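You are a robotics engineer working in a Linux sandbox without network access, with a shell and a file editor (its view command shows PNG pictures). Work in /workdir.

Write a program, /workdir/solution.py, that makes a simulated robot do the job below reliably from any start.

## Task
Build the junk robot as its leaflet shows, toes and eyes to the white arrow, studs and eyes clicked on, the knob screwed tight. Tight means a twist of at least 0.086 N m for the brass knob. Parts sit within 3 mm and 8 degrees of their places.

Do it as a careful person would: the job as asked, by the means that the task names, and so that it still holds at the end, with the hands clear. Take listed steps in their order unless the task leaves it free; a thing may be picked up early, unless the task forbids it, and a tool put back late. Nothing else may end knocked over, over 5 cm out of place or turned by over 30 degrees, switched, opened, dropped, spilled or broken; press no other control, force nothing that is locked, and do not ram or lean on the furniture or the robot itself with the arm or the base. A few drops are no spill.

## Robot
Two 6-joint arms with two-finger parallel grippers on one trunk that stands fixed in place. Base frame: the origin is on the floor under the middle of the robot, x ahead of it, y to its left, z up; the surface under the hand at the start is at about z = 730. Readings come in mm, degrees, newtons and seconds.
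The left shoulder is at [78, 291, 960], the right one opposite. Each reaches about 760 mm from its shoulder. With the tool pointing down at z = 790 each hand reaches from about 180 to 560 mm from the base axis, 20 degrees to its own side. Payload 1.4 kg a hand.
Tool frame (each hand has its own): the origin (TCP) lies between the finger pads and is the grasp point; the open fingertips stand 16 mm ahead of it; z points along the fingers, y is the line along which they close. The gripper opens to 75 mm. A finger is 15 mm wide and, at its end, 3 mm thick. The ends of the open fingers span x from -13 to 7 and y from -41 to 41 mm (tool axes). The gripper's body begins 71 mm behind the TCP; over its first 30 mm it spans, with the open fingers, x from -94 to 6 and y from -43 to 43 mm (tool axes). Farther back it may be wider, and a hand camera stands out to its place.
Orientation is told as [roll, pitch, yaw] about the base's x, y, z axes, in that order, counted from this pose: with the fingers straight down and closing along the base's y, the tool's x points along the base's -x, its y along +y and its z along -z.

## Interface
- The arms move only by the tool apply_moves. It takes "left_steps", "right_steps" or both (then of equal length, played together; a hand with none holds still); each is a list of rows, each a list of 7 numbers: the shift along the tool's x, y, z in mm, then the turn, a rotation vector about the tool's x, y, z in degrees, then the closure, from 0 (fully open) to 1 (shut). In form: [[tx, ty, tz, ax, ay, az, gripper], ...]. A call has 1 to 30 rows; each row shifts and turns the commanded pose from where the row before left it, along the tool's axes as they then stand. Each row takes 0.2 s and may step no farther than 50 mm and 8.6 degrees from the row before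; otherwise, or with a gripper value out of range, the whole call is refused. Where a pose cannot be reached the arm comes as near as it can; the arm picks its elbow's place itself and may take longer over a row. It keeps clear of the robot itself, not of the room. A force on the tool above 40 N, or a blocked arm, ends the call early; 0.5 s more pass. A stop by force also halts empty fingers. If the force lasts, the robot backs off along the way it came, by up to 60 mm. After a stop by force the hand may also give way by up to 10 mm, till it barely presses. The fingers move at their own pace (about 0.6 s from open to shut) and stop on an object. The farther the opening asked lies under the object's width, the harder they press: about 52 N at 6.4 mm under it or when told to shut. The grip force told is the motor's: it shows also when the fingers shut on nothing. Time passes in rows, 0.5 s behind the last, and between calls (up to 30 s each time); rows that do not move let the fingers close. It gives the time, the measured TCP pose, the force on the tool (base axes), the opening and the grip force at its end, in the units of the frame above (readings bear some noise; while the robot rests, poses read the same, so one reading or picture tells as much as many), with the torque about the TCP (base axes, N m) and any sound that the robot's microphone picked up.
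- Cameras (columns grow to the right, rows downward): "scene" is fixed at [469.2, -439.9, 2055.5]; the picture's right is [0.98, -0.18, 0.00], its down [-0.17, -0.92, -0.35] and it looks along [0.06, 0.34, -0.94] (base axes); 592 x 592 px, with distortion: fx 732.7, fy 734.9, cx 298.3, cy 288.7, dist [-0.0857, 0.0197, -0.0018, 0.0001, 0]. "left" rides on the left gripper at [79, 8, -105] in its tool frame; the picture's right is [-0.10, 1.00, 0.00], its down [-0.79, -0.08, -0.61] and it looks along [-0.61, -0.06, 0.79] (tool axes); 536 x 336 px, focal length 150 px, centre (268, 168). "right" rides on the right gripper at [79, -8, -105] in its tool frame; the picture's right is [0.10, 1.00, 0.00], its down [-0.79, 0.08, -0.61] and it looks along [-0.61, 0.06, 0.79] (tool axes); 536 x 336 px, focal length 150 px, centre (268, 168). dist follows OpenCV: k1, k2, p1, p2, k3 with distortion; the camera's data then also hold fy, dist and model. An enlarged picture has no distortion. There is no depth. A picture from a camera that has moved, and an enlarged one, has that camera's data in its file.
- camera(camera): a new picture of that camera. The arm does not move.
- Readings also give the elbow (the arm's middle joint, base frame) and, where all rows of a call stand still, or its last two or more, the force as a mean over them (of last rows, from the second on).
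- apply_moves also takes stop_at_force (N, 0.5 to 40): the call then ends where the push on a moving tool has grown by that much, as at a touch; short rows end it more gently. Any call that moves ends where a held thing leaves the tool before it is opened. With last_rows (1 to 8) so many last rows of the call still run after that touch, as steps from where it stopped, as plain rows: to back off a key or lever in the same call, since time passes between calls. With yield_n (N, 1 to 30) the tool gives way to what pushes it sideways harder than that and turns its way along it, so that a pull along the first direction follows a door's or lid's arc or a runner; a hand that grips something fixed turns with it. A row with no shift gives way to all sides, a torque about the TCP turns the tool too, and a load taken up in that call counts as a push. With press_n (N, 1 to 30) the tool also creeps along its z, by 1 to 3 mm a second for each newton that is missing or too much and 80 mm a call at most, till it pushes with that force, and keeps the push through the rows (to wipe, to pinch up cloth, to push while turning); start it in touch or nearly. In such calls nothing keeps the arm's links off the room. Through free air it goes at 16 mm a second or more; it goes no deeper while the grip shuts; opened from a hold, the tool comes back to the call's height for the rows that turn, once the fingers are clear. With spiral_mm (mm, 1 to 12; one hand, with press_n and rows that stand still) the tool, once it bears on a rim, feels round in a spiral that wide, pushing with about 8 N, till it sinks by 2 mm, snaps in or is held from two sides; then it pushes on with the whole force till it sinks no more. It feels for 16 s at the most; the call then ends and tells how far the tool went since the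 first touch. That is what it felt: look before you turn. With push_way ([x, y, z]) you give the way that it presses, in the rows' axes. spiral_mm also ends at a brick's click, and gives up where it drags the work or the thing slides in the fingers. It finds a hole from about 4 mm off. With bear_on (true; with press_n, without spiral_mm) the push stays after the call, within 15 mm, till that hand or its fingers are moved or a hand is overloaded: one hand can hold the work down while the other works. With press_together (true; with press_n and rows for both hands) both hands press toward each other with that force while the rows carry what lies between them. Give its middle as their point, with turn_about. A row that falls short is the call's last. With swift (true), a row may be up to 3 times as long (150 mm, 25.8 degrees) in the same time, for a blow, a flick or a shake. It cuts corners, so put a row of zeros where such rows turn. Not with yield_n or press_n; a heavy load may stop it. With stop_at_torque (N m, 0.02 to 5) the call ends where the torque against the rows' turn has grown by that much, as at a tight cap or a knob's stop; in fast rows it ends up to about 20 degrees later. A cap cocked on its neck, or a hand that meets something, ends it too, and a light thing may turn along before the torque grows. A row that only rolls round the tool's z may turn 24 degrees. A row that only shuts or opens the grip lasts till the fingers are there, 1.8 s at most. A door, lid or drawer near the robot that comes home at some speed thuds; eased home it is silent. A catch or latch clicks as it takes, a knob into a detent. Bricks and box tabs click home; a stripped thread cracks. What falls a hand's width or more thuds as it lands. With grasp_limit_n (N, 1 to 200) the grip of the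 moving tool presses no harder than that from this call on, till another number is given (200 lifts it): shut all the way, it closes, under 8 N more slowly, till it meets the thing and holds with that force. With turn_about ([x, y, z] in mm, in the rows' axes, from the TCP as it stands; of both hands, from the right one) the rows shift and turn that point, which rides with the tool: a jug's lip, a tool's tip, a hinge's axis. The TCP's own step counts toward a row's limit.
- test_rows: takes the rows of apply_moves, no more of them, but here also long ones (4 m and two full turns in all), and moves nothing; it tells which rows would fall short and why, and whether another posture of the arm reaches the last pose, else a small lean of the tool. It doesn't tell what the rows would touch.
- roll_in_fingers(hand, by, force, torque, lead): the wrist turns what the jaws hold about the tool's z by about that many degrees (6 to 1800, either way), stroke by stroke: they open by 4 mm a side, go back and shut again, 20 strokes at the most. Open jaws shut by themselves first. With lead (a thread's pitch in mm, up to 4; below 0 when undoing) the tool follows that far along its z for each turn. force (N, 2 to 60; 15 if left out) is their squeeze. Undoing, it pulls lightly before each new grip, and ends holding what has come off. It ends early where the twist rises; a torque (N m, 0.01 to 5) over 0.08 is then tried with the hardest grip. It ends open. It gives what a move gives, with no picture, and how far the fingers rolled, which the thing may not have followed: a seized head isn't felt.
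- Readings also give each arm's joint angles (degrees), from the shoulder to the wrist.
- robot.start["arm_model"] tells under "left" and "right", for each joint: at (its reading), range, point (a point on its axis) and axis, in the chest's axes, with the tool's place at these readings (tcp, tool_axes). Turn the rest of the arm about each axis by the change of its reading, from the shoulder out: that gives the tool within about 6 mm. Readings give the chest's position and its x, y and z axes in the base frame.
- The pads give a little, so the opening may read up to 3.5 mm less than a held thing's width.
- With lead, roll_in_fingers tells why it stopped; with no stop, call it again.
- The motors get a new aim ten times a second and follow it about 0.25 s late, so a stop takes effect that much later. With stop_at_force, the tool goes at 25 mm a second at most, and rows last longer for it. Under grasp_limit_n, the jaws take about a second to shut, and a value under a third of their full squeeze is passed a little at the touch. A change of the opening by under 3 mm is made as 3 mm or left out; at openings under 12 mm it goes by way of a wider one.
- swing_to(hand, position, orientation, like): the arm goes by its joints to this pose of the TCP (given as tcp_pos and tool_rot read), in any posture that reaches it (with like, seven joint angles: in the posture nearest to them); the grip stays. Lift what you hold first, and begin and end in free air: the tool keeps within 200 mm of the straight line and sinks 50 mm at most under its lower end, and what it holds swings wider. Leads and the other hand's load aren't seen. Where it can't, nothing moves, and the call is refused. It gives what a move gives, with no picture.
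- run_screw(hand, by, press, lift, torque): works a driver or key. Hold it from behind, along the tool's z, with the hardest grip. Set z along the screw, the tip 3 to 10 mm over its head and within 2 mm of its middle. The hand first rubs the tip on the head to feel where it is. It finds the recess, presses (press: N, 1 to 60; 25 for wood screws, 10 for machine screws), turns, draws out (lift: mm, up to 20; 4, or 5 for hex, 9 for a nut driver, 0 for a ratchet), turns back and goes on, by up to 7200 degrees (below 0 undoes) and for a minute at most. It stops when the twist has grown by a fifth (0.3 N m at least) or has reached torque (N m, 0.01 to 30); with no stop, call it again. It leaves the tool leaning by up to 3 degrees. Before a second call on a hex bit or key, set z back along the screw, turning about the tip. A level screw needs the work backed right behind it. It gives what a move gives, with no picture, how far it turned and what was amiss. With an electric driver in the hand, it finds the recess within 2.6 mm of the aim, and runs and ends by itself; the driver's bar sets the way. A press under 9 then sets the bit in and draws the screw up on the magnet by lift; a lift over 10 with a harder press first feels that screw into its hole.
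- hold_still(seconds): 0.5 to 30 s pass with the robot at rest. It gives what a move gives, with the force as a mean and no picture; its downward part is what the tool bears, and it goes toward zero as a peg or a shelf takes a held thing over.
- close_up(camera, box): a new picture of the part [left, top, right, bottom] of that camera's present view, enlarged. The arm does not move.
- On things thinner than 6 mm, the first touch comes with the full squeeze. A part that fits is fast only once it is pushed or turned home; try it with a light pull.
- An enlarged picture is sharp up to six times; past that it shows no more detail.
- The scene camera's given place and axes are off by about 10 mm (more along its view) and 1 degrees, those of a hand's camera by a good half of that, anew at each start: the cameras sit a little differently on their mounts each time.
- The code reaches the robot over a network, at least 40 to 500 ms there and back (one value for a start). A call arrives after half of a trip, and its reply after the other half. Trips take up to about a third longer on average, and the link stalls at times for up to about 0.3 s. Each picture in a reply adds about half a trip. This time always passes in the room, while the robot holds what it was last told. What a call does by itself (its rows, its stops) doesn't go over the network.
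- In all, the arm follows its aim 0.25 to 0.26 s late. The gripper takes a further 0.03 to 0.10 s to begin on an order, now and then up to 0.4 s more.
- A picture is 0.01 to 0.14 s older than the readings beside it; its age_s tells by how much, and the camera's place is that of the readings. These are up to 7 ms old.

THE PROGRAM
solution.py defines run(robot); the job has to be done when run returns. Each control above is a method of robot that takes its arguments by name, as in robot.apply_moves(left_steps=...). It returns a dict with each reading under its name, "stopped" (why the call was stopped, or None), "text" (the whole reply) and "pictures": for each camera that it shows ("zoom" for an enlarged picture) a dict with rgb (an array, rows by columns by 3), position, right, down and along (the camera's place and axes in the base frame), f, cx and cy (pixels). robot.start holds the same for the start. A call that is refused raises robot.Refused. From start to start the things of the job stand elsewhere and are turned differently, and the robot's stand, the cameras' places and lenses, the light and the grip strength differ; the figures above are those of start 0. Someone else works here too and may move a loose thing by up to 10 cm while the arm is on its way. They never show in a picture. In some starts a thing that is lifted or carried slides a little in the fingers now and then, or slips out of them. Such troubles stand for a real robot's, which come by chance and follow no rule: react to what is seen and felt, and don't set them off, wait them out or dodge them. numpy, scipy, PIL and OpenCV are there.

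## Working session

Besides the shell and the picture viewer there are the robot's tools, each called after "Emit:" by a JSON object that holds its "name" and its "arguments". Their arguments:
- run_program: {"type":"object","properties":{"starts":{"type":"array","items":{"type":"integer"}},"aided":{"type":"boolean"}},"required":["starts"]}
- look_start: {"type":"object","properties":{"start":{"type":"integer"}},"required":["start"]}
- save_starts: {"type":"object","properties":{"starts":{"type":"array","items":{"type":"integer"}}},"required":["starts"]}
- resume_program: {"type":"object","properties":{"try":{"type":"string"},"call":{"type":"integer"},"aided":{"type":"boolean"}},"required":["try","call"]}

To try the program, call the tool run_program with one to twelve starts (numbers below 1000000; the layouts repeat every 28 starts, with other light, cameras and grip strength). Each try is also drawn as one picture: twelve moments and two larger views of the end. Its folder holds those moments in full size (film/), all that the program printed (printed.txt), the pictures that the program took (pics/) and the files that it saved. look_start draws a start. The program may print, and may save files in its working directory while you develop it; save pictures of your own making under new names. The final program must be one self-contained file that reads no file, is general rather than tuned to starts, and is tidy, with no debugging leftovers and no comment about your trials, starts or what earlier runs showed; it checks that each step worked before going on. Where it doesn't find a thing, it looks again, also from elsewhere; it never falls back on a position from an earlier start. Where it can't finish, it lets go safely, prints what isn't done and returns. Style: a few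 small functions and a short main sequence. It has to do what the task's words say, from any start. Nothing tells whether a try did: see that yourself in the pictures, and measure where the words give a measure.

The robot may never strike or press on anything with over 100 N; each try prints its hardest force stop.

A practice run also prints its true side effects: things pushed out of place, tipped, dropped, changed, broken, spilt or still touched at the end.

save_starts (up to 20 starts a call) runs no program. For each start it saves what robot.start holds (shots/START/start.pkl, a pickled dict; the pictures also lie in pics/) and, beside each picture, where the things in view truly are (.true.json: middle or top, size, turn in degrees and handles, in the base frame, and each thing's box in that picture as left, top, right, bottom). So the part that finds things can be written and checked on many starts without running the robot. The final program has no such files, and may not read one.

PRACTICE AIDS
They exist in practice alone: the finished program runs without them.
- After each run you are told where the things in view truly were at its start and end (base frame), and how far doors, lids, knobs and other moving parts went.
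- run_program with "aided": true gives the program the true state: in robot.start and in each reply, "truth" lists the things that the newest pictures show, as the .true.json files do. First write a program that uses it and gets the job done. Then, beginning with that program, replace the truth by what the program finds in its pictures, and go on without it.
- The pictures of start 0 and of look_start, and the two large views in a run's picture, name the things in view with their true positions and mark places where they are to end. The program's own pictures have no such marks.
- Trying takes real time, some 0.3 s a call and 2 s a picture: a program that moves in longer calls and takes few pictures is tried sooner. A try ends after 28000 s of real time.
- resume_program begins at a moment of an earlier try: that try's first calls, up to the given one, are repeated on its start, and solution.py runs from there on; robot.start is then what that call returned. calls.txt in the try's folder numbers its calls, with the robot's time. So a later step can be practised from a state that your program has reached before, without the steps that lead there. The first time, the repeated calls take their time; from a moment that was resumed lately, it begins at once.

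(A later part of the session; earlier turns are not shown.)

Emit:
{"name": "run_program", "arguments": {"starts": [306,307,308,309,310,311,312,313,314,315,316,317], "aided": false}}

```text
start 306: the program ran to its end; ended at 3042 s after 1634 calls; force stops 0; side effects: none; picture: runs/046_start306/film.png
truly, at the start (base frame, mm): iron stand middle [503.0, 125.0, 791.0], turned -46.0 degrees; copper shoe middle [293.0, 79.0, 748.0], turned 104.0 degrees; red cotton reel middle [415.0, 8.0, 758.0], turned 116.0 degrees; china bead middle [315.0, 174.0, 749.0], turned 13.0 degrees; copper shoe middle [318.0, 17.0, 744.0], turned 69.0 degrees; red cotton reel middle [382.0, -77.0, 743.0], turned 135.0 degrees; china bead middle [504.0, -22.0, 749.0], turned 175.0 degrees; tea tin middle [433.0, 304.0, 824.0], turned -46.0 degrees; spring arm middle [651.0, -90.0, 743.0], turned 89.0 degrees; spring arm middle [711.0, 9.0, 748.0], turned -46.0 degrees; red cog middle [422.0, 203.0, 748.0], turned -149.0 degrees; collar cog middle [580.0, 190.0, 748.0], turned 48.0 degrees; spice tin middle [635.0, 96.0, 760.0], turned -46.0 degrees; bell dome middle [349.0, 272.0, 753.0], turned -46.0 degrees; blue bead middle [458.0, 23.0, 749.0], turned 120.0 degrees; shoulder stud middle [293.0, 206.0, 748.0], turned -79.0 degrees
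truly, at the end (base frame, mm): iron stand middle [475.0, 138.0, 791.0], turned -38.0 degrees; copper shoe middle [453.0, 141.0, 764.0], turned -41.0 degrees; red cotton reel middle [460.0, 150.0, 786.0], turned 139.0 degrees; china bead middle [460.0, 150.0, 809.0], turned 38.0 degrees; copper shoe middle [484.0, 118.0, 764.0], turned -37.0 degrees; red cotton reel middle [491.0, 126.0, 786.0], turned -87.0 degrees; china bead middle [491.0, 126.0, 809.0], turned -177.0 degrees; tea tin middle [471.0, 132.0, 898.0], turned -40.0 degrees; spring arm middle [443.0, 166.0, 831.0], turned -130.0 degrees; spring arm middle [508.0, 110.0, 831.0], turned 50.0 degrees; red cog middle [458.0, 116.0, 857.0], turned 140.0 degrees; collar cog middle [475.0, 138.0, 892.0], turned 13.0 degrees; spice tin middle [473.0, 136.0, 916.0], turned -39.0 degrees; bell dome middle [476.0, 138.0, 945.0], turned -59.0 degrees; blue bead middle [476.0, 138.0, 963.0], turned 140.0 degrees; shoulder stud middle [454.0, 156.0, 892.0], turned -42.0 degrees
Trying again: the copper shoe does not lie as expected
The junk robot is built.

start 307: the program ran to its end; ended at 3075 s after 1623 calls; force stops 0; side effects: none; picture: runs/046_start307/film.png
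truly, at the start (base frame, mm): iron stand middle [456.0, 103.0, 791.0], turned -45.0 degrees; copper shoe middle [350.0, 23.0, 748.0], turned -78.0 degrees; red cotton reel middle [265.0, 203.0, 758.0], turned 8.0 degrees; china bead middle [373.0, 139.0, 749.0], turned 136.0 degrees; copper shoe middle [474.0, -197.0, 748.0], turned -130.0 degrees; red cotton reel middle [284.0, 74.0, 758.0], turned 87.0 degrees; china bead middle [392.0, -133.0, 740.0], turned -143.0 degrees; tea tin middle [382.0, 280.0, 824.0], turned -45.0 degrees; spring arm middle [614.0, -88.0, 746.0], turned -92.0 degrees; spring arm middle [701.0, -12.0, 744.0], turned -92.0 degrees; red cog middle [242.0, 45.0, 748.0], turned 125.0 degrees; collar cog middle [390.0, 181.0, 748.0], turned -136.0 degrees; spice tin middle [589.0, 77.0, 760.0], turned -45.0 degrees; bell dome middle [299.0, 245.0, 753.0], turned -45.0 degrees; blue bead middle [226.0, 240.0, 739.0], turned 164.0 degrees; shoulder stud middle [289.0, -66.0, 738.0], turned 133.0 degrees
truly, at the end (base frame, mm): iron stand middle [456.0, 105.0, 791.0], turned -43.0 degrees; copper shoe middle [434.0, 110.0, 764.0], turned -44.0 degrees; red cotton reel middle [470.0, 92.0, 786.0], turned 32.0 degrees; china bead middle [441.0, 118.0, 809.0], turned -170.0 degrees; copper shoe middle [462.0, 84.0, 764.0], turned -43.0 degrees; red cotton reel middle [442.0, 118.0, 786.0], turned 96.0 degrees; china bead middle [470.0, 92.0, 809.0], turned -133.0 degrees; tea tin middle [451.0, 100.0, 898.0], turned -45.0 degrees; spring arm middle [486.0, 75.0, 831.0], turned 45.0 degrees; spring arm middle [425.0, 135.0, 831.0], turned -135.0 degrees; red cog middle [436.0, 85.0, 857.0], turned 135.0 degrees; collar cog middle [456.0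, 105.0, 892.0], turned -121.0 degrees; spice tin middle [453.0, 102.0, 916.0], turned -44.0 degrees; bell dome middle [456.0, 105.0, 945.0], turned -19.0 degrees; blue bead middle [456.0, 105.0, 963.0], turned 78.0 degrees; shoulder stud middle [477.0, 85.0, 892.0], turned -166.0 degrees
Trying again: the china bead does not lie as expected
Trying again: the left arm would pass its limits
The junk robot is built.

start 308: the program ran to its end; ended at 2944 s after 1608 calls; force stops 0; side effects: none; picture: runs/046_start308/film.png
truly, at the start (base frame, mm): iron stand middle [527.0, 32.0, 791.0], turned -45.0 degrees; copper shoe middle [354.0, 74.0, 748.0], turned 114.0 degrees; red cotton reel middle [620.0, -73.0, 758.0], turned -46.0 degrees; china bead middle [343.0, -118.0, 737.0], turned -143.0 degrees; copper shoe middle [319.0, -8.0, 748.0], turned -26.0 degrees; red cotton reel middle [400.0, -66.0, 758.0], turned 38.0 degrees; china bead middle [450.0, -124.0, 749.0], turned -87.0 degrees; tea tin middle [414.0, 258.0, 824.0], turned 136.0 degrees; spring arm middle [553.0, -69.0, 748.0], turned 131.0 degrees; spring arm middle [739.0, -52.0, 748.0], turned -161.0 degrees; red cog middle [395.0, 45.0, 748.0], turned 138.0 degrees; collar cog middle [426.0, 122.0, 748.0], turned -45.0 degrees; spice tin middle [660.0, 7.0, 760.0], turned -45.0 degrees; bell dome middle [370.0, 175.0, 753.0], turned -45.0 degrees; blue bead middle [482.0, 124.0, 749.0], turned -31.0 degrees; shoulder stud middle [269.0, 78.0, 748.0], turned -45.0 degrees
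truly, at the end (base frame, mm): iron stand middle [513.0, 36.0, 791.0], turned -46.0 degrees; copper shoe middle [518.0, 15.0, 764.0], turned -46.0 degrees; red cotton reel middle [526.0, 23.0, 786.0], turned -14.0 degrees; china bead middle [499.0, 50.0, 809.0], turned -119.0 degrees; copper shoe middle [492.0, 42.0, 764.0], turned -46.0 degrees; red cotton reel middle [499.0, 50.0, 786.0], turned 39.0 degrees; china bead middle [526.0, 23.0, 809.0], turned -72.0 degrees; tea tin middle [507.0, 32.0, 898.0], turned -48.0 degrees; spring arm middle [542.0, 5.0, 831.0], turned 42.0 degrees; spring arm middle [483.0, 69.0, 831.0], turned -138.0 degrees; red cog middle [491.0, 17.0, 857.0], turned 132.0 degrees; collar cog middle [512.0, 37.0, 892.0], turned -83.0 degrees; spice tin middle [510.0, 34.0, 916.0], turned -47.0 degrees; bell dome middle [513.0, 37.0, 945.0], turned -64.0 degrees; blue bead middle [512.0, 37.0, 963.0], turned 7.0 degrees; shoulder stud middle [532.0, 15.0, 892.0], turned -94.0 degrees
Trying again: the eye does not lie as expected
Trying again: stopped in row 8 (left hand): the held thing left the tool; the commanded pose is now the measured one
The junk robot is built.

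start 309: the program ran to its end; ended at 3196 s after 1633 calls; force stops 0; side effects: none; picture: runs/046_start309/film.png
truly, at the start (base frame, mm): iron stand middle [456.0, 103.0, 791.0], turned -45.0 degrees; copper shoe middle [550.0, 166.0, 748.0], turned 138.0 degrees; red cotton reel middle [238.0, 90.0, 758.0], turned 51.0 degrees; china bead middle [478.0, -51.0, 749.0], turned 33.0 degrees; copper shoe middle [327.0, -57.0, 747.0], turned 157.0 degrees; red cotton reel middle [495.0, 208.0, 758.0], turned -95.0 degrees; china bead middle [342.0, 83.0, 749.0], turned 34.0 degrees; tea tin middle [357.0, 313.0, 824.0], turned 129.0 degrees; spring arm middle [633.0, 27.0, 748.0], turned -45.0 degrees; spring arm middle [668.0, -8.0, 748.0], turned -45.0 degrees; red cog middle [262.0, 189.0, 748.0], turned 113.0 degrees; collar cog middle [411.0, 209.0, 748.0], turned 57.0 degrees; spice tin middle [589.0, 77.0, 760.0], turned -45.0 degrees; bell dome middle [299.0, 245.0, 753.0], turned -45.0 degrees; blue bead middle [255.0, 7.0, 740.0], turned 158.0 degrees; shoulder stud middle [384.0, 32.0, 748.0], turned 15.0 degrees
truly, at the end (base frame, mm): iron stand middle [456.0, 103.0, 791.0], turned -41.0 degrees; copper shoe middle [464.0, 82.0, 764.0], turned -40.0 degrees; red cotton reel middle [471.0, 90.0, 786.0], turned 97.0 degrees; china bead middle [471.0, 90.0, 809.0], turned 52.0 degrees; copper shoe middle [434.0, 107.0, 764.0], turned -40.0 degrees; red cotton reel middle [441.0, 116.0, 786.0], turned -99.0 degrees; china bead middle [441.0, 115.0, 809.0], turned 55.0 degrees; tea tin middle [452.0, 97.0, 898.0], turned -42.0 degrees; spring arm middle [488.0, 74.0, 831.0], turned 48.0 degrees; spring arm middle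 [425.0, 132.0, 831.0], turned -132.0 degrees; red cog middle [437.0, 82.0, 857.0], turned 138.0 degrees; collar cog middle [457.0, 103.0, 892.0], turned 32.0 degrees; spice tin middle [454.0, 100.0, 916.0], turned -43.0 degrees; bell dome middle [457.0, 103.0, 945.0], turned -26.0 degrees; blue bead middle [457.0, 102.0, 963.0], turned 30.0 degrees; shoulder stud middle [435.0, 122.0, 892.0], turned 169.0 degrees
Trying again: the left arm falls short
Trying again: the spring arm cannot be seated as it is held
The junk robot is built.

start 310: the program ran to its end; ended at 2813 s after 1481 calls; force stops 0; side effects: none; picture: runs/046_start310/film.png
truly, at the start (base frame, mm): iron stand middle [440.0, 114.0, 791.0], turned -46.0 degrees; copper shoe middle [432.0, -111.0, 748.0], turned 57.0 degrees; red cotton reel middle [327.0, 185.0, 758.0], turned 108.0 degrees; china bead middle [353.0, -54.0, 749.0], turned -89.0 degrees; copper shoe middle [311.0, -20.0, 748.0], turned -83.0 degrees; red cotton reel middle [462.0, -166.0, 758.0], turned 57.0 degrees; china bead middle [354.0, 35.0, 749.0], turned -70.0 degrees; tea tin middle [369.0, 293.0, 824.0], turned -46.0 degrees; spring arm middle [607.0, 14.0, 748.0], turned -45.0 degrees; spring arm middle [629.0, -60.0, 743.0], turned -8.0 degrees; red cog middle [326.0, 72.0, 748.0], turned -139.0 degrees; collar cog middle [452.0, -8.0, 748.0], turned 58.0 degrees; spice tin middle [572.0, 87.0, 760.0], turned -46.0 degrees; bell dome middle [285.0, 260.0, 753.0], turned -46.0 degrees; blue bead middle [259.0, 15.0, 749.0], turned 68.0 degrees; shoulder stud middle [236.0, 175.0, 748.0], turned 104.0 degrees
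truly, at the end (base frame, mm): iron stand middle [434.0, 116.0, 791.0], turned -39.0 degrees; copper shoe middle [443.0, 95.0, 764.0], turned -38.0 degrees; red cotton reel middle [419.0, 128.0, 786.0], turned 111.0 degrees; china bead middle [450.0, 104.0, 809.0], turned -52.0 degrees; copper shoe middle [412.0, 119.0, 764.0], turned -40.0 degrees; red cotton reel middle [450.0, 104.0, 786.0], turned 94.0 degrees; china bead middle [419.0, 128.0, 809.0], turned -52.0 degrees; tea tin middle [430.0, 111.0, 898.0], turned -41.0 degrees; spring arm middle [467.0, 88.0, 831.0], turned 49.0 degrees; spring arm middle [402.0, 144.0, 831.0], turned -131.0 degrees; red cog middle [415.0, 94.0, 857.0], turned 139.0 degrees; collar cog middle [434.0, 116.0, 892.0], turned 52.0 degrees; spice tin middle [432.0, 114.0, 916.0], turned -40.0 degrees; bell dome middle [434.0, 116.0, 945.0], turned -12.0 degrees; blue bead middle [434.0, 116.0, 963.0], turned 113.0 degrees; shoulder stud middle [456.0, 97.0, 892.0], turned 34.0 degrees
The junk robot is built.

start 311: the program ran to its end; ended at 2799 s after 1619 calls; force stops 0; side effects: none; picture: runs/046_start311/film.png
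truly, at the start (base frame, mm): iron stand middle [491.0, 138.0, 791.0], turned -45.0 degrees; copper shoe middle [484.0, -109.0, 748.0], turned -10.0 degrees; red cotton reel middle [542.0, 37.0, 758.0], turned 165.0 degrees; china bead middle [401.0, 241.0, 749.0], turned 151.0 degrees; copper shoe middle [361.0, 72.0, 748.0], turned -30.0 degrees; red cotton reel middle [290.0, 65.0, 758.0], turned -160.0 degrees; china bead middle [634.0, -1.0, 749.0], turned -121.0 degrees; tea tin middle [417.0, 315.0, 824.0], turned -45.0 degrees; spring arm middle [596.0, -68.0, 748.0], turned -12.0 degrees; spring arm middle [737.0, 19.0, 744.0], turned -98.0 degrees; red cog middle [284.0, 197.0, 748.0], turned 137.0 degrees; collar cog middle [586.0, 202.0, 748.0], turned 95.0 degrees; spice tin middle [625.0, 113.0, 760.0], turned -45.0 degrees; bell dome middle [334.0, 281.0, 753.0], turned -45.0 degrees; blue bead middle [515.0, 269.0, 749.0], turned -37.0 degrees; shoulder stud middle [233.0, 184.0, 748.0], turned -45.0 degrees
truly, at the end (base frame, mm): iron stand middle [483.0, 143.0, 791.0], turned -42.0 degrees; copper shoe middle [490.0, 122.0, 764.0], turned -41.0 degrees; red cotton reel middle [497.0, 130.0, 786.0], turned 169.0 degrees; china bead middle [468.0, 156.0, 809.0], turned 154.0 degrees; copper shoe middle [461.0, 148.0, 764.0], turned -44.0 degrees; red cotton reel middle [468.0, 156.0, 786.0], turned -146.0 degrees; china bead middle [497.0, 130.0, 809.0], turned -101.0 degrees; tea tin middle [478.0, 139.0, 898.0], turned -44.0 degrees; spring arm middle [513.0, 114.0, 831.0], turned 46.0 degrees; spring arm middle [452.0, 174.0, 831.0], turned -134.0 degrees; red cog middle [463.0, 123.0, 857.0], turned -44.0 degrees; collar cog middle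 [483.0, 144.0, 892.0], turned 80.0 degrees; spice tin middle [480.0, 142.0, 916.0], turned -43.0 degrees; bell dome middle [482.0, 144.0, 945.0], turned -74.0 degrees; blue bead middle [482.0, 144.0, 963.0], turned -68.0 degrees; shoulder stud middle [462.0, 164.0, 892.0], turned 76.0 degrees
The junk robot is built.

start 312: the program ran to its end; ended at 3498 s after 1796 calls; force stops 0; side effects: none; picture: runs/046_start312/film.png
truly, at the start (base frame, mm): iron stand middle [437.0, 185.0, 791.0], turned -132.0 degrees; copper shoe middle [416.0, -75.0, 747.0], turned 129.0 degrees; red cotton reel middle [262.0, 177.0, 758.0], turned -144.0 degrees; china bead middle [355.0, 119.0, 749.0], turned 2.0 degrees; copper shoe middle [437.0, -5.0, 748.0], turned 80.0 degrees; red cotton reel middle [294.0, 75.0, 758.0], turned -126.0 degrees; china bead middle [578.0, 39.0, 749.0], turned -60.0 degrees; tea tin middle [382.0, 351.0, 824.0], turned -45.0 degrees; spring arm middle [649.0, 3.0, 744.0], turned -82.0 degrees; spring arm middle [525.0, 94.0, 748.0], turned -130.0 degrees; red cog middle [459.0, 66.0, 748.0], turned -134.0 degrees; collar cog middle [356.0, 264.0, 748.0], turned -45.0 degrees; spice tin middle [589.0, 148.0, 760.0], turned -45.0 degrees; bell dome middle [299.0, 316.0, 753.0], turned -45.0 degrees; blue bead middle [268.0, 243.0, 749.0], turned -134.0 degrees; shoulder stud middle [198.0, 219.0, 748.0], turned -45.0 degrees
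truly, at the end (base frame, mm): iron stand middle [443.0, 175.0, 791.0], turned -115.0 degrees; copper shoe middle [441.0, 197.0, 764.0], turned -116.0 degrees; red cotton reel middle [451.0, 192.0, 786.0], turned -97.0 degrees; china bead middle [451.0, 192.0, 809.0], turned 38.0 degrees; copper shoe middle [425.0, 162.0, 764.0], turned -115.0 degrees; red cotton reel middle [435.0, 157.0, 786.0], turned -16.0 degrees; china bead middle [435.0, 157.0, 809.0], turned -28.0 degrees; tea tin middle [437.0, 178.0, 898.0], turned -117.0 degrees; spring arm middle [463.0, 214.0, 831.0], turned 153.0 degrees; spring arm middle [423.0, 136.0, 831.0], turned -27.0 degrees; red cog middle [418.0, 188.0, 857.0], turned -117.0 degrees; collar cog middle [444.0, 175.0, 892.0], turned -89.0 degrees; spice tin middle [440.0, 177.0, 916.0], turned -117.0 degrees; bell dome middle [443.0, 175.0, 945.0], turned -43.0 degrees; blue bead middle [444.0, 175.0, 963.0], turned -89.0 degrees; shoulder stud middle [456.0, 201.0, 892.0], turned 122.0 degrees
Trying again: the copper shoe lies the other way round
Trying again: stopped in row 7 (left hand): the held thing left the tool; the commanded pose is now the measured one
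The junk robot is built.

start 313: the program ran to its end; ended at 2833 s after 1678 calls; force stops 0; side effects: none; picture: runs/046_start313/film.png
truly, at the start (base frame, mm): iron stand middle [436.0, 101.0, 791.0], turned -5.0 degrees; copper shoe middle [312.0, 159.0, 748.0], turned -158.0 degrees; red cotton reel middle [342.0, 194.0, 758.0], turned 137.0 degrees; china bead middle [324.0, -68.0, 741.0], turned -45.0 degrees; copper shoe middle [368.0, -9.0, 748.0], turned 136.0 degrees; red cotton reel middle [409.0, -40.0, 758.0], turned -137.0 degrees; china bead middle [593.0, -78.0, 749.0], turned 72.0 degrees; tea tin middle [382.0, 280.0, 824.0], turned -45.0 degrees; spring arm middle [544.0, -158.0, 747.0], turned 81.0 degrees; spring arm middle [660.0, 35.0, 748.0], turned 145.0 degrees; red cog middle [242.0, 47.0, 748.0], turned 126.0 degrees; collar cog middle [567.0, -17.0, 748.0], turned 41.0 degrees; spice tin middle [589.0, 77.0, 760.0], turned -45.0 degrees; bell dome middle [299.0, 245.0, 753.0], turned -45.0 degrees; blue bead middle [474.0, -29.0, 749.0], turned 151.0 degrees; shoulder stud middle [247.0, 115.0, 748.0], turned -70.0 degrees
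truly, at the end (base frame, mm): iron stand middle [439.0, 111.0, 791.0], turned -52.0 degrees; copper shoe middle [442.0, 90.0, 764.0], turned -50.0 degrees; red cotton reel middle [427.0, 127.0, 786.0], turned 86.0 degrees; china bead middle [451.0, 96.0, 809.0], turned -30.0 degrees; copper shoe middle [419.0, 119.0, 764.0], turned -50.0 degrees; red cotton reel middle [451.0, 97.0, 786.0], turned -154.0 degrees; china bead middle [427.0, 127.0, 809.0], turned 26.0 degrees; tea tin middle [433.0, 107.0, 898.0], turned -54.0 degrees; spring arm middle [465.0, 77.0, 831.0], turned 36.0 degrees; spring arm middle [414.0, 146.0, 831.0], turned -144.0 degrees; red cog middle [416.0, 95.0, 857.0], turned 126.0 degrees; collar cog middle [439.0, 111.0, 892.0], turned 20.0 degrees; spice tin middle [436.0, 109.0, 916.0], turned -53.0 degrees; bell dome middle [439.0, 111.0, 945.0], turned -52.0 degrees; blue bead middle [439.0, 112.0, 963.0], turned 143.0 degrees; shoulder stud middle [422.0, 135.0, 892.0], turned 160.0 degrees
Trying again: stopped in row 8 (left hand): the held thing left the tool; the commanded pose is now the measured one
Trying again: the china bead has been moved
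Trying again: the spring arm does not lie as expected
The junk robot is built.

start 314: the program ran to its end; ended at 4004 s after 2074 calls; force stops 1, the hardest at 40 N; side effects: none; picture: runs/046_start314/film.png
truly, at the start (base frame, mm): iron stand middle [530.0, 196.0, 791.0], turned -151.0 degrees; copper shoe middle [397.0, 58.0, 748.0], turned -166.0 degrees; red cotton reel middle [320.0, 112.0, 758.0], turned 98.0 degrees; china bead middle [450.0, 37.0, 749.0], turned 55.0 degrees; copper shoe middle [510.0, -66.0, 748.0], turned 90.0 degrees; red cotton reel middle [681.0, 16.0, 758.0], turned 174.0 degrees; china bead middle [433.0, -15.0, 749.0], turned 163.0 degrees; tea tin middle [453.0, 351.0, 824.0], turned -45.0 degrees; spring arm middle [703.0, 98.0, 748.0], turned -45.0 degrees; spring arm middle [739.0, 29.0, 745.0], turned -129.0 degrees; red cog middle [424.0, 105.0, 748.0], turned -44.0 degrees; collar cog middle [359.0, 221.0, 748.0], turned -97.0 degrees; spice tin middle [660.0, 148.0, 760.0], turned -45.0 degrees; bell dome middle [370.0, 316.0, 753.0], turned -45.0 degrees; blue bead middle [339.0, 270.0, 749.0], turned -151.0 degrees; shoulder stud middle [383.0, 175.0, 748.0], turned 148.0 degrees
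truly, at the end (base frame, mm): iron stand middle [496.0, 195.0, 791.0], turned -115.0 degrees; copper shoe middle [494.0, 216.0, 764.0], turned -117.0 degrees; red cotton reel middle [504.0, 212.0, 786.0], turned 151.0 degrees; china bead middle [504.0, 212.0, 809.0], turned 117.0 degrees; copper shoe middle [478.0, 182.0, 764.0], turned -115.0 degrees; red cotton reel middle [488.0, 177.0, 786.0], turned -117.0 degrees; china bead middle [488.0, 177.0, 809.0], turned -135.0 degrees; tea tin middle [490.0, 198.0, 898.0], turned -117.0 degrees; spring arm middle [476.0, 156.0, 831.0], turned -27.0 degrees; red cog middle [471.0, 208.0, 857.0], turned 63.0 degrees; collar cog middle [496.0, 195.0, 892.0], turned -75.0 degrees; spice tin middle [493.0, 197.0, 916.0], turned -116.0 degrees; bell dome middle [496.0, 195.0, 945.0], turned -74.0 degrees; blue bead middle [496.0, 195.0, 963.0], turned 136.0 degrees; shoulder stud middle [509.0, 221.0, 892.0], turned -29.0 degrees; shoulder stud middle [483.0, 169.0, 892.0], turned -152.0 degrees
Trying again: the spring arm does not lie as expected
Trying again: stopped in row 2 (left hand): the force on the tool passed its limit at 40 N (the readings are from after the stop); the commanded pose is now the measured one
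The junk robot is built.

start 315: the program ran to its end; ended at 2711 s after 1305 calls; force stops 0; side effects: none; picture: runs/046_start315/film.png
truly, at the start (base frame, mm): iron stand middle [439.0, 117.0, 791.0], turned -45.0 degrees; copper shoe middle [313.0, -51.0, 744.0], turned -100.0 degrees; red cotton reel middle [302.0, 105.0, 758.0], turned 166.0 degrees; china bead middle [304.0, 25.0, 749.0], turned -3.0 degrees; copper shoe middle [508.0, 204.0, 748.0], turned 138.0 degrees; red cotton reel middle [515.0, -55.0, 758.0], turned 93.0 degrees; china bead middle [366.0, 181.0, 749.0], turned -134.0 degrees; tea tin middle [364.0, 294.0, 824.0], turned -45.0 degrees; spring arm middle [521.0, 24.0, 748.0], turned 140.0 degrees; spring arm middle [617.0, -65.0, 743.0], turned -28.0 degrees; red cog middle [300.0, 179.0, 748.0], turned -48.0 degrees; collar cog middle [335.0, 64.0, 748.0], turned 15.0 degrees; spice tin middle [572.0, 93.0, 760.0], turned -45.0 degrees; bell dome middle [281.0, 259.0, 753.0], turned -45.0 degrees; blue bead middle [339.0, 151.0, 749.0], turned -114.0 degrees; shoulder stud middle [462.0, 242.0, 748.0], turned 126.0 degrees
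truly, at the end (base frame, mm): iron stand middle [439.0, 117.0, 791.0], turned -45.0 degrees; copper shoe middle [417.0, 123.0, 764.0], turned -46.0 degrees; red cotton reel middle [426.0, 131.0, 786.0], turned 179.0 degrees; china bead middle [426.0, 131.0, 809.0], turned 9.0 degrees; copper shoe middle [445.0, 96.0, 764.0], turned -45.0 degrees; red cotton reel middle [452.0, 104.0, 786.0], turned 106.0 degrees; china bead middle [452.0, 104.0, 809.0], turned 179.0 degrees; tea tin middle [283.0, 453.0, 760.0], turned 37.0 degrees; spring arm middle [521.0, 25.0, 748.0], turned 140.0 degrees; spring arm middle [617.0, -65.0, 743.0], turned -28.0 degrees; red cog middle [300.0, 179.0, 748.0], turned -48.0 degrees; collar cog middle [335.0, 64.0, 748.0], turned 15.0 degrees; spice tin middle [378.0, -38.0, 760.0], turned -45.0 degrees; bell dome middle [281.0, 259.0, 753.0], turned -45.0 degrees; blue bead middle [268.0, 130.0, 749.0], turned -114.0 degrees; shoulder stud middle [462.0, 242.0, 748.0], turned 126.0 degrees
Trying again: the copper shoe is not between the fingers
Trying again: no tea tin is in sight
Trying again: no tea tin is in sight
Trying again: no tea tin is in sight
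Trying again: no tea tin is in sight
Trying again: no tea tin is in sight
Trying again: no tea tin is in sight
Trying again: no tea tin is in sight
Trying again: no tea tin is in sight
Trying again: no tea tin is in sight
Trying again: no tea tin is in sight
Trying again: no tea tin is in sight
Trying again: no tea tin is in sight
Giving up (too many mishaps). Not done: tea tin, shoulder stud, shoulder stud, red cog, spring arm, spring arm, collar cog, spice tin, eye, eye, bell dome, blue bead, brass knob

start 316: the program ran to its end; ended at 3217 s after 1623 calls; force stops 0; side effects: none; picture: runs/046_start316/film.png
truly, at the start (base frame, mm): iron stand middle [456.0, 103.0, 791.0], turned -45.0 degrees; copper shoe middle [596.0, -12.0, 748.0], turned -66.0 degrees; red cotton reel middle [484.0, -17.0, 758.0], turned -71.0 degrees; china bead middle [233.0, 29.0, 741.0], turned -29.0 degrees; copper shoe middle [488.0, -184.0, 748.0], turned 78.0 degrees; red cotton reel middle [363.0, 138.0, 758.0], turned -157.0 degrees; china bead middle [512.0, -54.0, 749.0], turned 154.0 degrees; tea tin middle [382.0, 280.0, 824.0], turned -45.0 degrees; spring arm middle [591.0, -103.0, 748.0], turned 108.0 degrees; spring arm middle [722.0, 8.0, 744.0], turned -124.0 degrees; red cog middle [302.0, 80.0, 748.0], turned 153.0 degrees; collar cog middle [352.0, 212.0, 748.0], turned -76.0 degrees; spice tin middle [589.0, 77.0, 760.0], turned -45.0 degrees; bell dome middle [299.0, 245.0, 753.0], turned -45.0 degrees; blue bead middle [491.0, 199.0, 749.0], turned -60.0 degrees; shoulder stud middle [383.0, 22.0, 748.0], turned 57.0 degrees
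truly, at the end (base frame, mm): iron stand middle [454.0, 106.0, 791.0], turned -39.0 degrees; copper shoe middle [433.0, 110.0, 764.0], turned -41.0 degrees; red cotton reel middle [469.0, 94.0, 786.0], turned -59.0 degrees; china bead middle [469.0, 94.0, 809.0], turned 106.0 degrees; copper shoe middle [462.0, 86.0, 764.0], turned -38.0 degrees; red cotton reel middle [439.0, 118.0, 786.0], turned -110.0 degrees; tea tin middle [450.0, 101.0, 898.0], turned -41.0 degrees; spring arm middle [487.0, 78.0, 831.0], turned 49.0 degrees; spring arm middle [422.0, 135.0, 831.0], turned -131.0 degrees; red cog middle [435.0, 85.0, 857.0], turned 139.0 degrees; collar cog middle [454.0, 107.0, 892.0], turned -114.0 degrees; spice tin middle [452.0, 104.0, 916.0], turned -40.0 degrees; bell dome middle [454.0, 107.0, 945.0], turned -26.0 degrees; blue bead middle [454.0, 107.0, 963.0], turned -90.0 degrees; shoulder stud middle [432.0, 126.0, 892.0], turned 62.0 degrees; shoulder stud middle [476.0, 88.0, 892.0], turned -87.0 degrees
The junk robot is built.

start 317: the program ran to its end; ended at 3035 s after 1623 calls; force stops 0; side effects: none; picture: runs/046_start317/film.png
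truly, at the start (base frame, mm): iron stand middle [444.0, 118.0, 791.0], turned -44.0 degrees; copper shoe middle [233.0, 34.0, 745.0], turned -37.0 degrees; red cotton reel middle [392.0, 197.0, 758.0], turned -131.0 degrees; china bead middle [226.0, 135.0, 749.0], turned 162.0 degrees; copper shoe middle [499.0, -132.0, 748.0], turned 91.0 degrees; red cotton reel middle [342.0, -115.0, 743.0], turned 136.0 degrees; china bead middle [298.0, 143.0, 749.0], turned -46.0 degrees; tea tin middle [366.0, 294.0, 824.0], turned -44.0 degrees; spring arm middle [430.0, -45.0, 748.0], turned -21.0 degrees; spring arm middle [659.0, 23.0, 748.0], turned 143.0 degrees; red cog middle [508.0, 21.0, 748.0], turned -23.0 degrees; collar cog middle [313.0, 207.0, 748.0], turned -20.0 degrees; spice tin middle [578.0, 95.0, 760.0], turned -44.0 degrees; bell dome middle [284.0, 258.0, 753.0], turned -44.0 degrees; blue bead middle [273.0, 12.0, 749.0], turned -75.0 degrees; shoulder stud middle [264.0, 104.0, 748.0], turned 163.0 degrees
truly, at the end (base frame, mm): iron stand middle [456.0, 124.0, 791.0], turned -118.0 degrees; copper shoe middle [438.0, 113.0, 764.0], turned -117.0 degrees; red cotton reel middle [465.0, 141.0, 786.0], turned 127.0 degrees; china bead middle [447.0, 107.0, 809.0], turned 31.0 degrees; copper shoe middle [456.0, 146.0, 764.0], turned -117.0 degrees; red cotton reel middle [447.0, 107.0, 786.0], turned 49.0 degrees; china bead middle [465.0, 141.0, 809.0], turned -133.0 degrees; tea tin middle [450.0, 128.0, 898.0], turned -120.0 degrees; spring arm middle [478.0, 162.0, 831.0], turned 150.0 degrees; spring arm middle [435.0, 87.0, 831.0], turned -30.0 degrees; red cog middle [432.0, 138.0, 857.0], turned 60.0 degrees; collar cog middle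 [457.0, 124.0, 892.0], turned 22.0 degrees; spice tin middle [453.0, 126.0, 916.0], turned -120.0 degrees; bell dome middle [457.0, 124.0, 945.0], turned 1.0 degrees; blue bead middle [457.0, 124.0, 963.0], turned -44.0 degrees; shoulder stud middle [471.0, 149.0, 892.0], turned -151.0 degrees
Trying again: stopped in row 11 (right hand): the held thing left the tool; the commanded pose is now the measured one
Trying again: no place from which to watch
The junk robot is built.
```

```bash
cd /workdir; ls runs/046_start315 runs/046_start315/pics | head -40; ls runs/046_start315/pics | wc -l
```

```text
runs/046_start315:
calls.txt
film
film.png
pics
printed.txt
solution.py

runs/046_start315/pics:
000_left.json
000_left.png
000_right.json
000_right.png
000_scene.json
000_scene.png
003_zoom.json
003_zoom.png
005_zoom.json
005_zoom.png
009_zoom.json
009_zoom.png
011_zoom.json
011_zoom.png
018_scene.json
018_scene.png
019_zoom.json
019_zoom.png
020_zoom.json
020_zoom.png
021_zoom.json
021_zoom.png
022_zoom.json
022_zoom.png
023_zoom.json
023_zoom.png
024_zoom.json
024_zoom.png
025_zoom.json
025_zoom.png
026_zoom.json
1462
```

View /workdir/runs/046_start315/film.png

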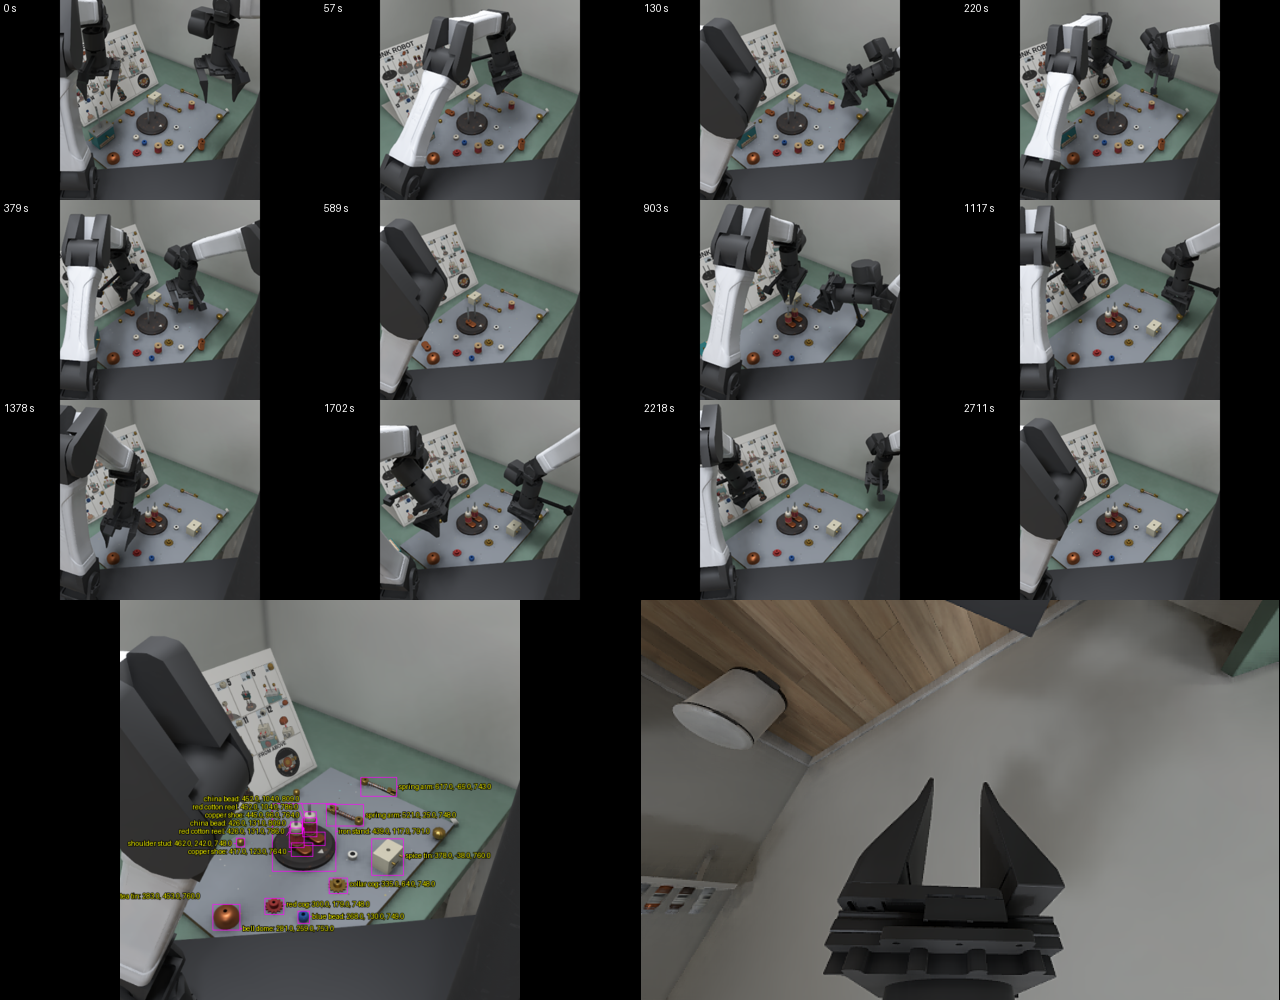

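```bash
cd /workdir; ls runs/046_start306/film; cd dev; cat mont.py; for s in 306 307 308 309 310 311 312 313 314 316 317; do echo -n "$s snaps: "; grep -c -i "snap" ../runs/046_start$s/calls.txt; done; head -5 ../runs/046_start306/calls.txt; tail -5 ../runs/046_start306/calls.txt
```

```text
00_0s.png
01_80s.png
02_136s.png
03_292s.png
04_465s.png
05_797s.png
06_984s.png
07_1348s.png
08_1662s.png
09_2274s.png
10_2658s.png
11_3042s.png
import sys
from PIL import Image
def mont(files,out,cols=3,scale=1.0):
    ims=[Image.open(f).convert('RGB') if isinstance(f,str) else Image.fromarray(f) for f in files]
    if scale!=1: ims=[i.resize((int(i.width*scale),int(i.height*scale)),Image.LANCZOS) for i in ims]
    w=max(i.width for i in ims);h=max(i.height for i in ims)
    rows=(len(ims)+cols-1)//cols
    M=Image.new('RGB',(w*cols,h*rows))
    for k,i in enumerate(ims): M.paste(i,((k%cols)*w,(k//cols)*h))
    M.save(out)
if __name__=='__main__':
    mont(sys.argv[4:],sys.argv[1],int(sys.argv[2]),float(sys.argv[3]))
306 snaps: 0
307 snaps: 0
308 snaps: 0
309 snaps: 0
310 snaps: 0
311 snaps: 0
312 snaps: 0
313 snaps: 0
314 snaps: 0
316 snaps: 0
317 snaps: 0
1 1.1 s swing_to
2 2.6 s apply_moves
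3 2.9 s close_up
4 4.2 s apply_moves
5 4.4 s close_up
1630 3024.1 s swing_to
1631 3031.0 s apply_moves
1632 3032.1 s apply_moves
1633 3039.1 s apply_moves
1634 3041.8 s apply_moves
```

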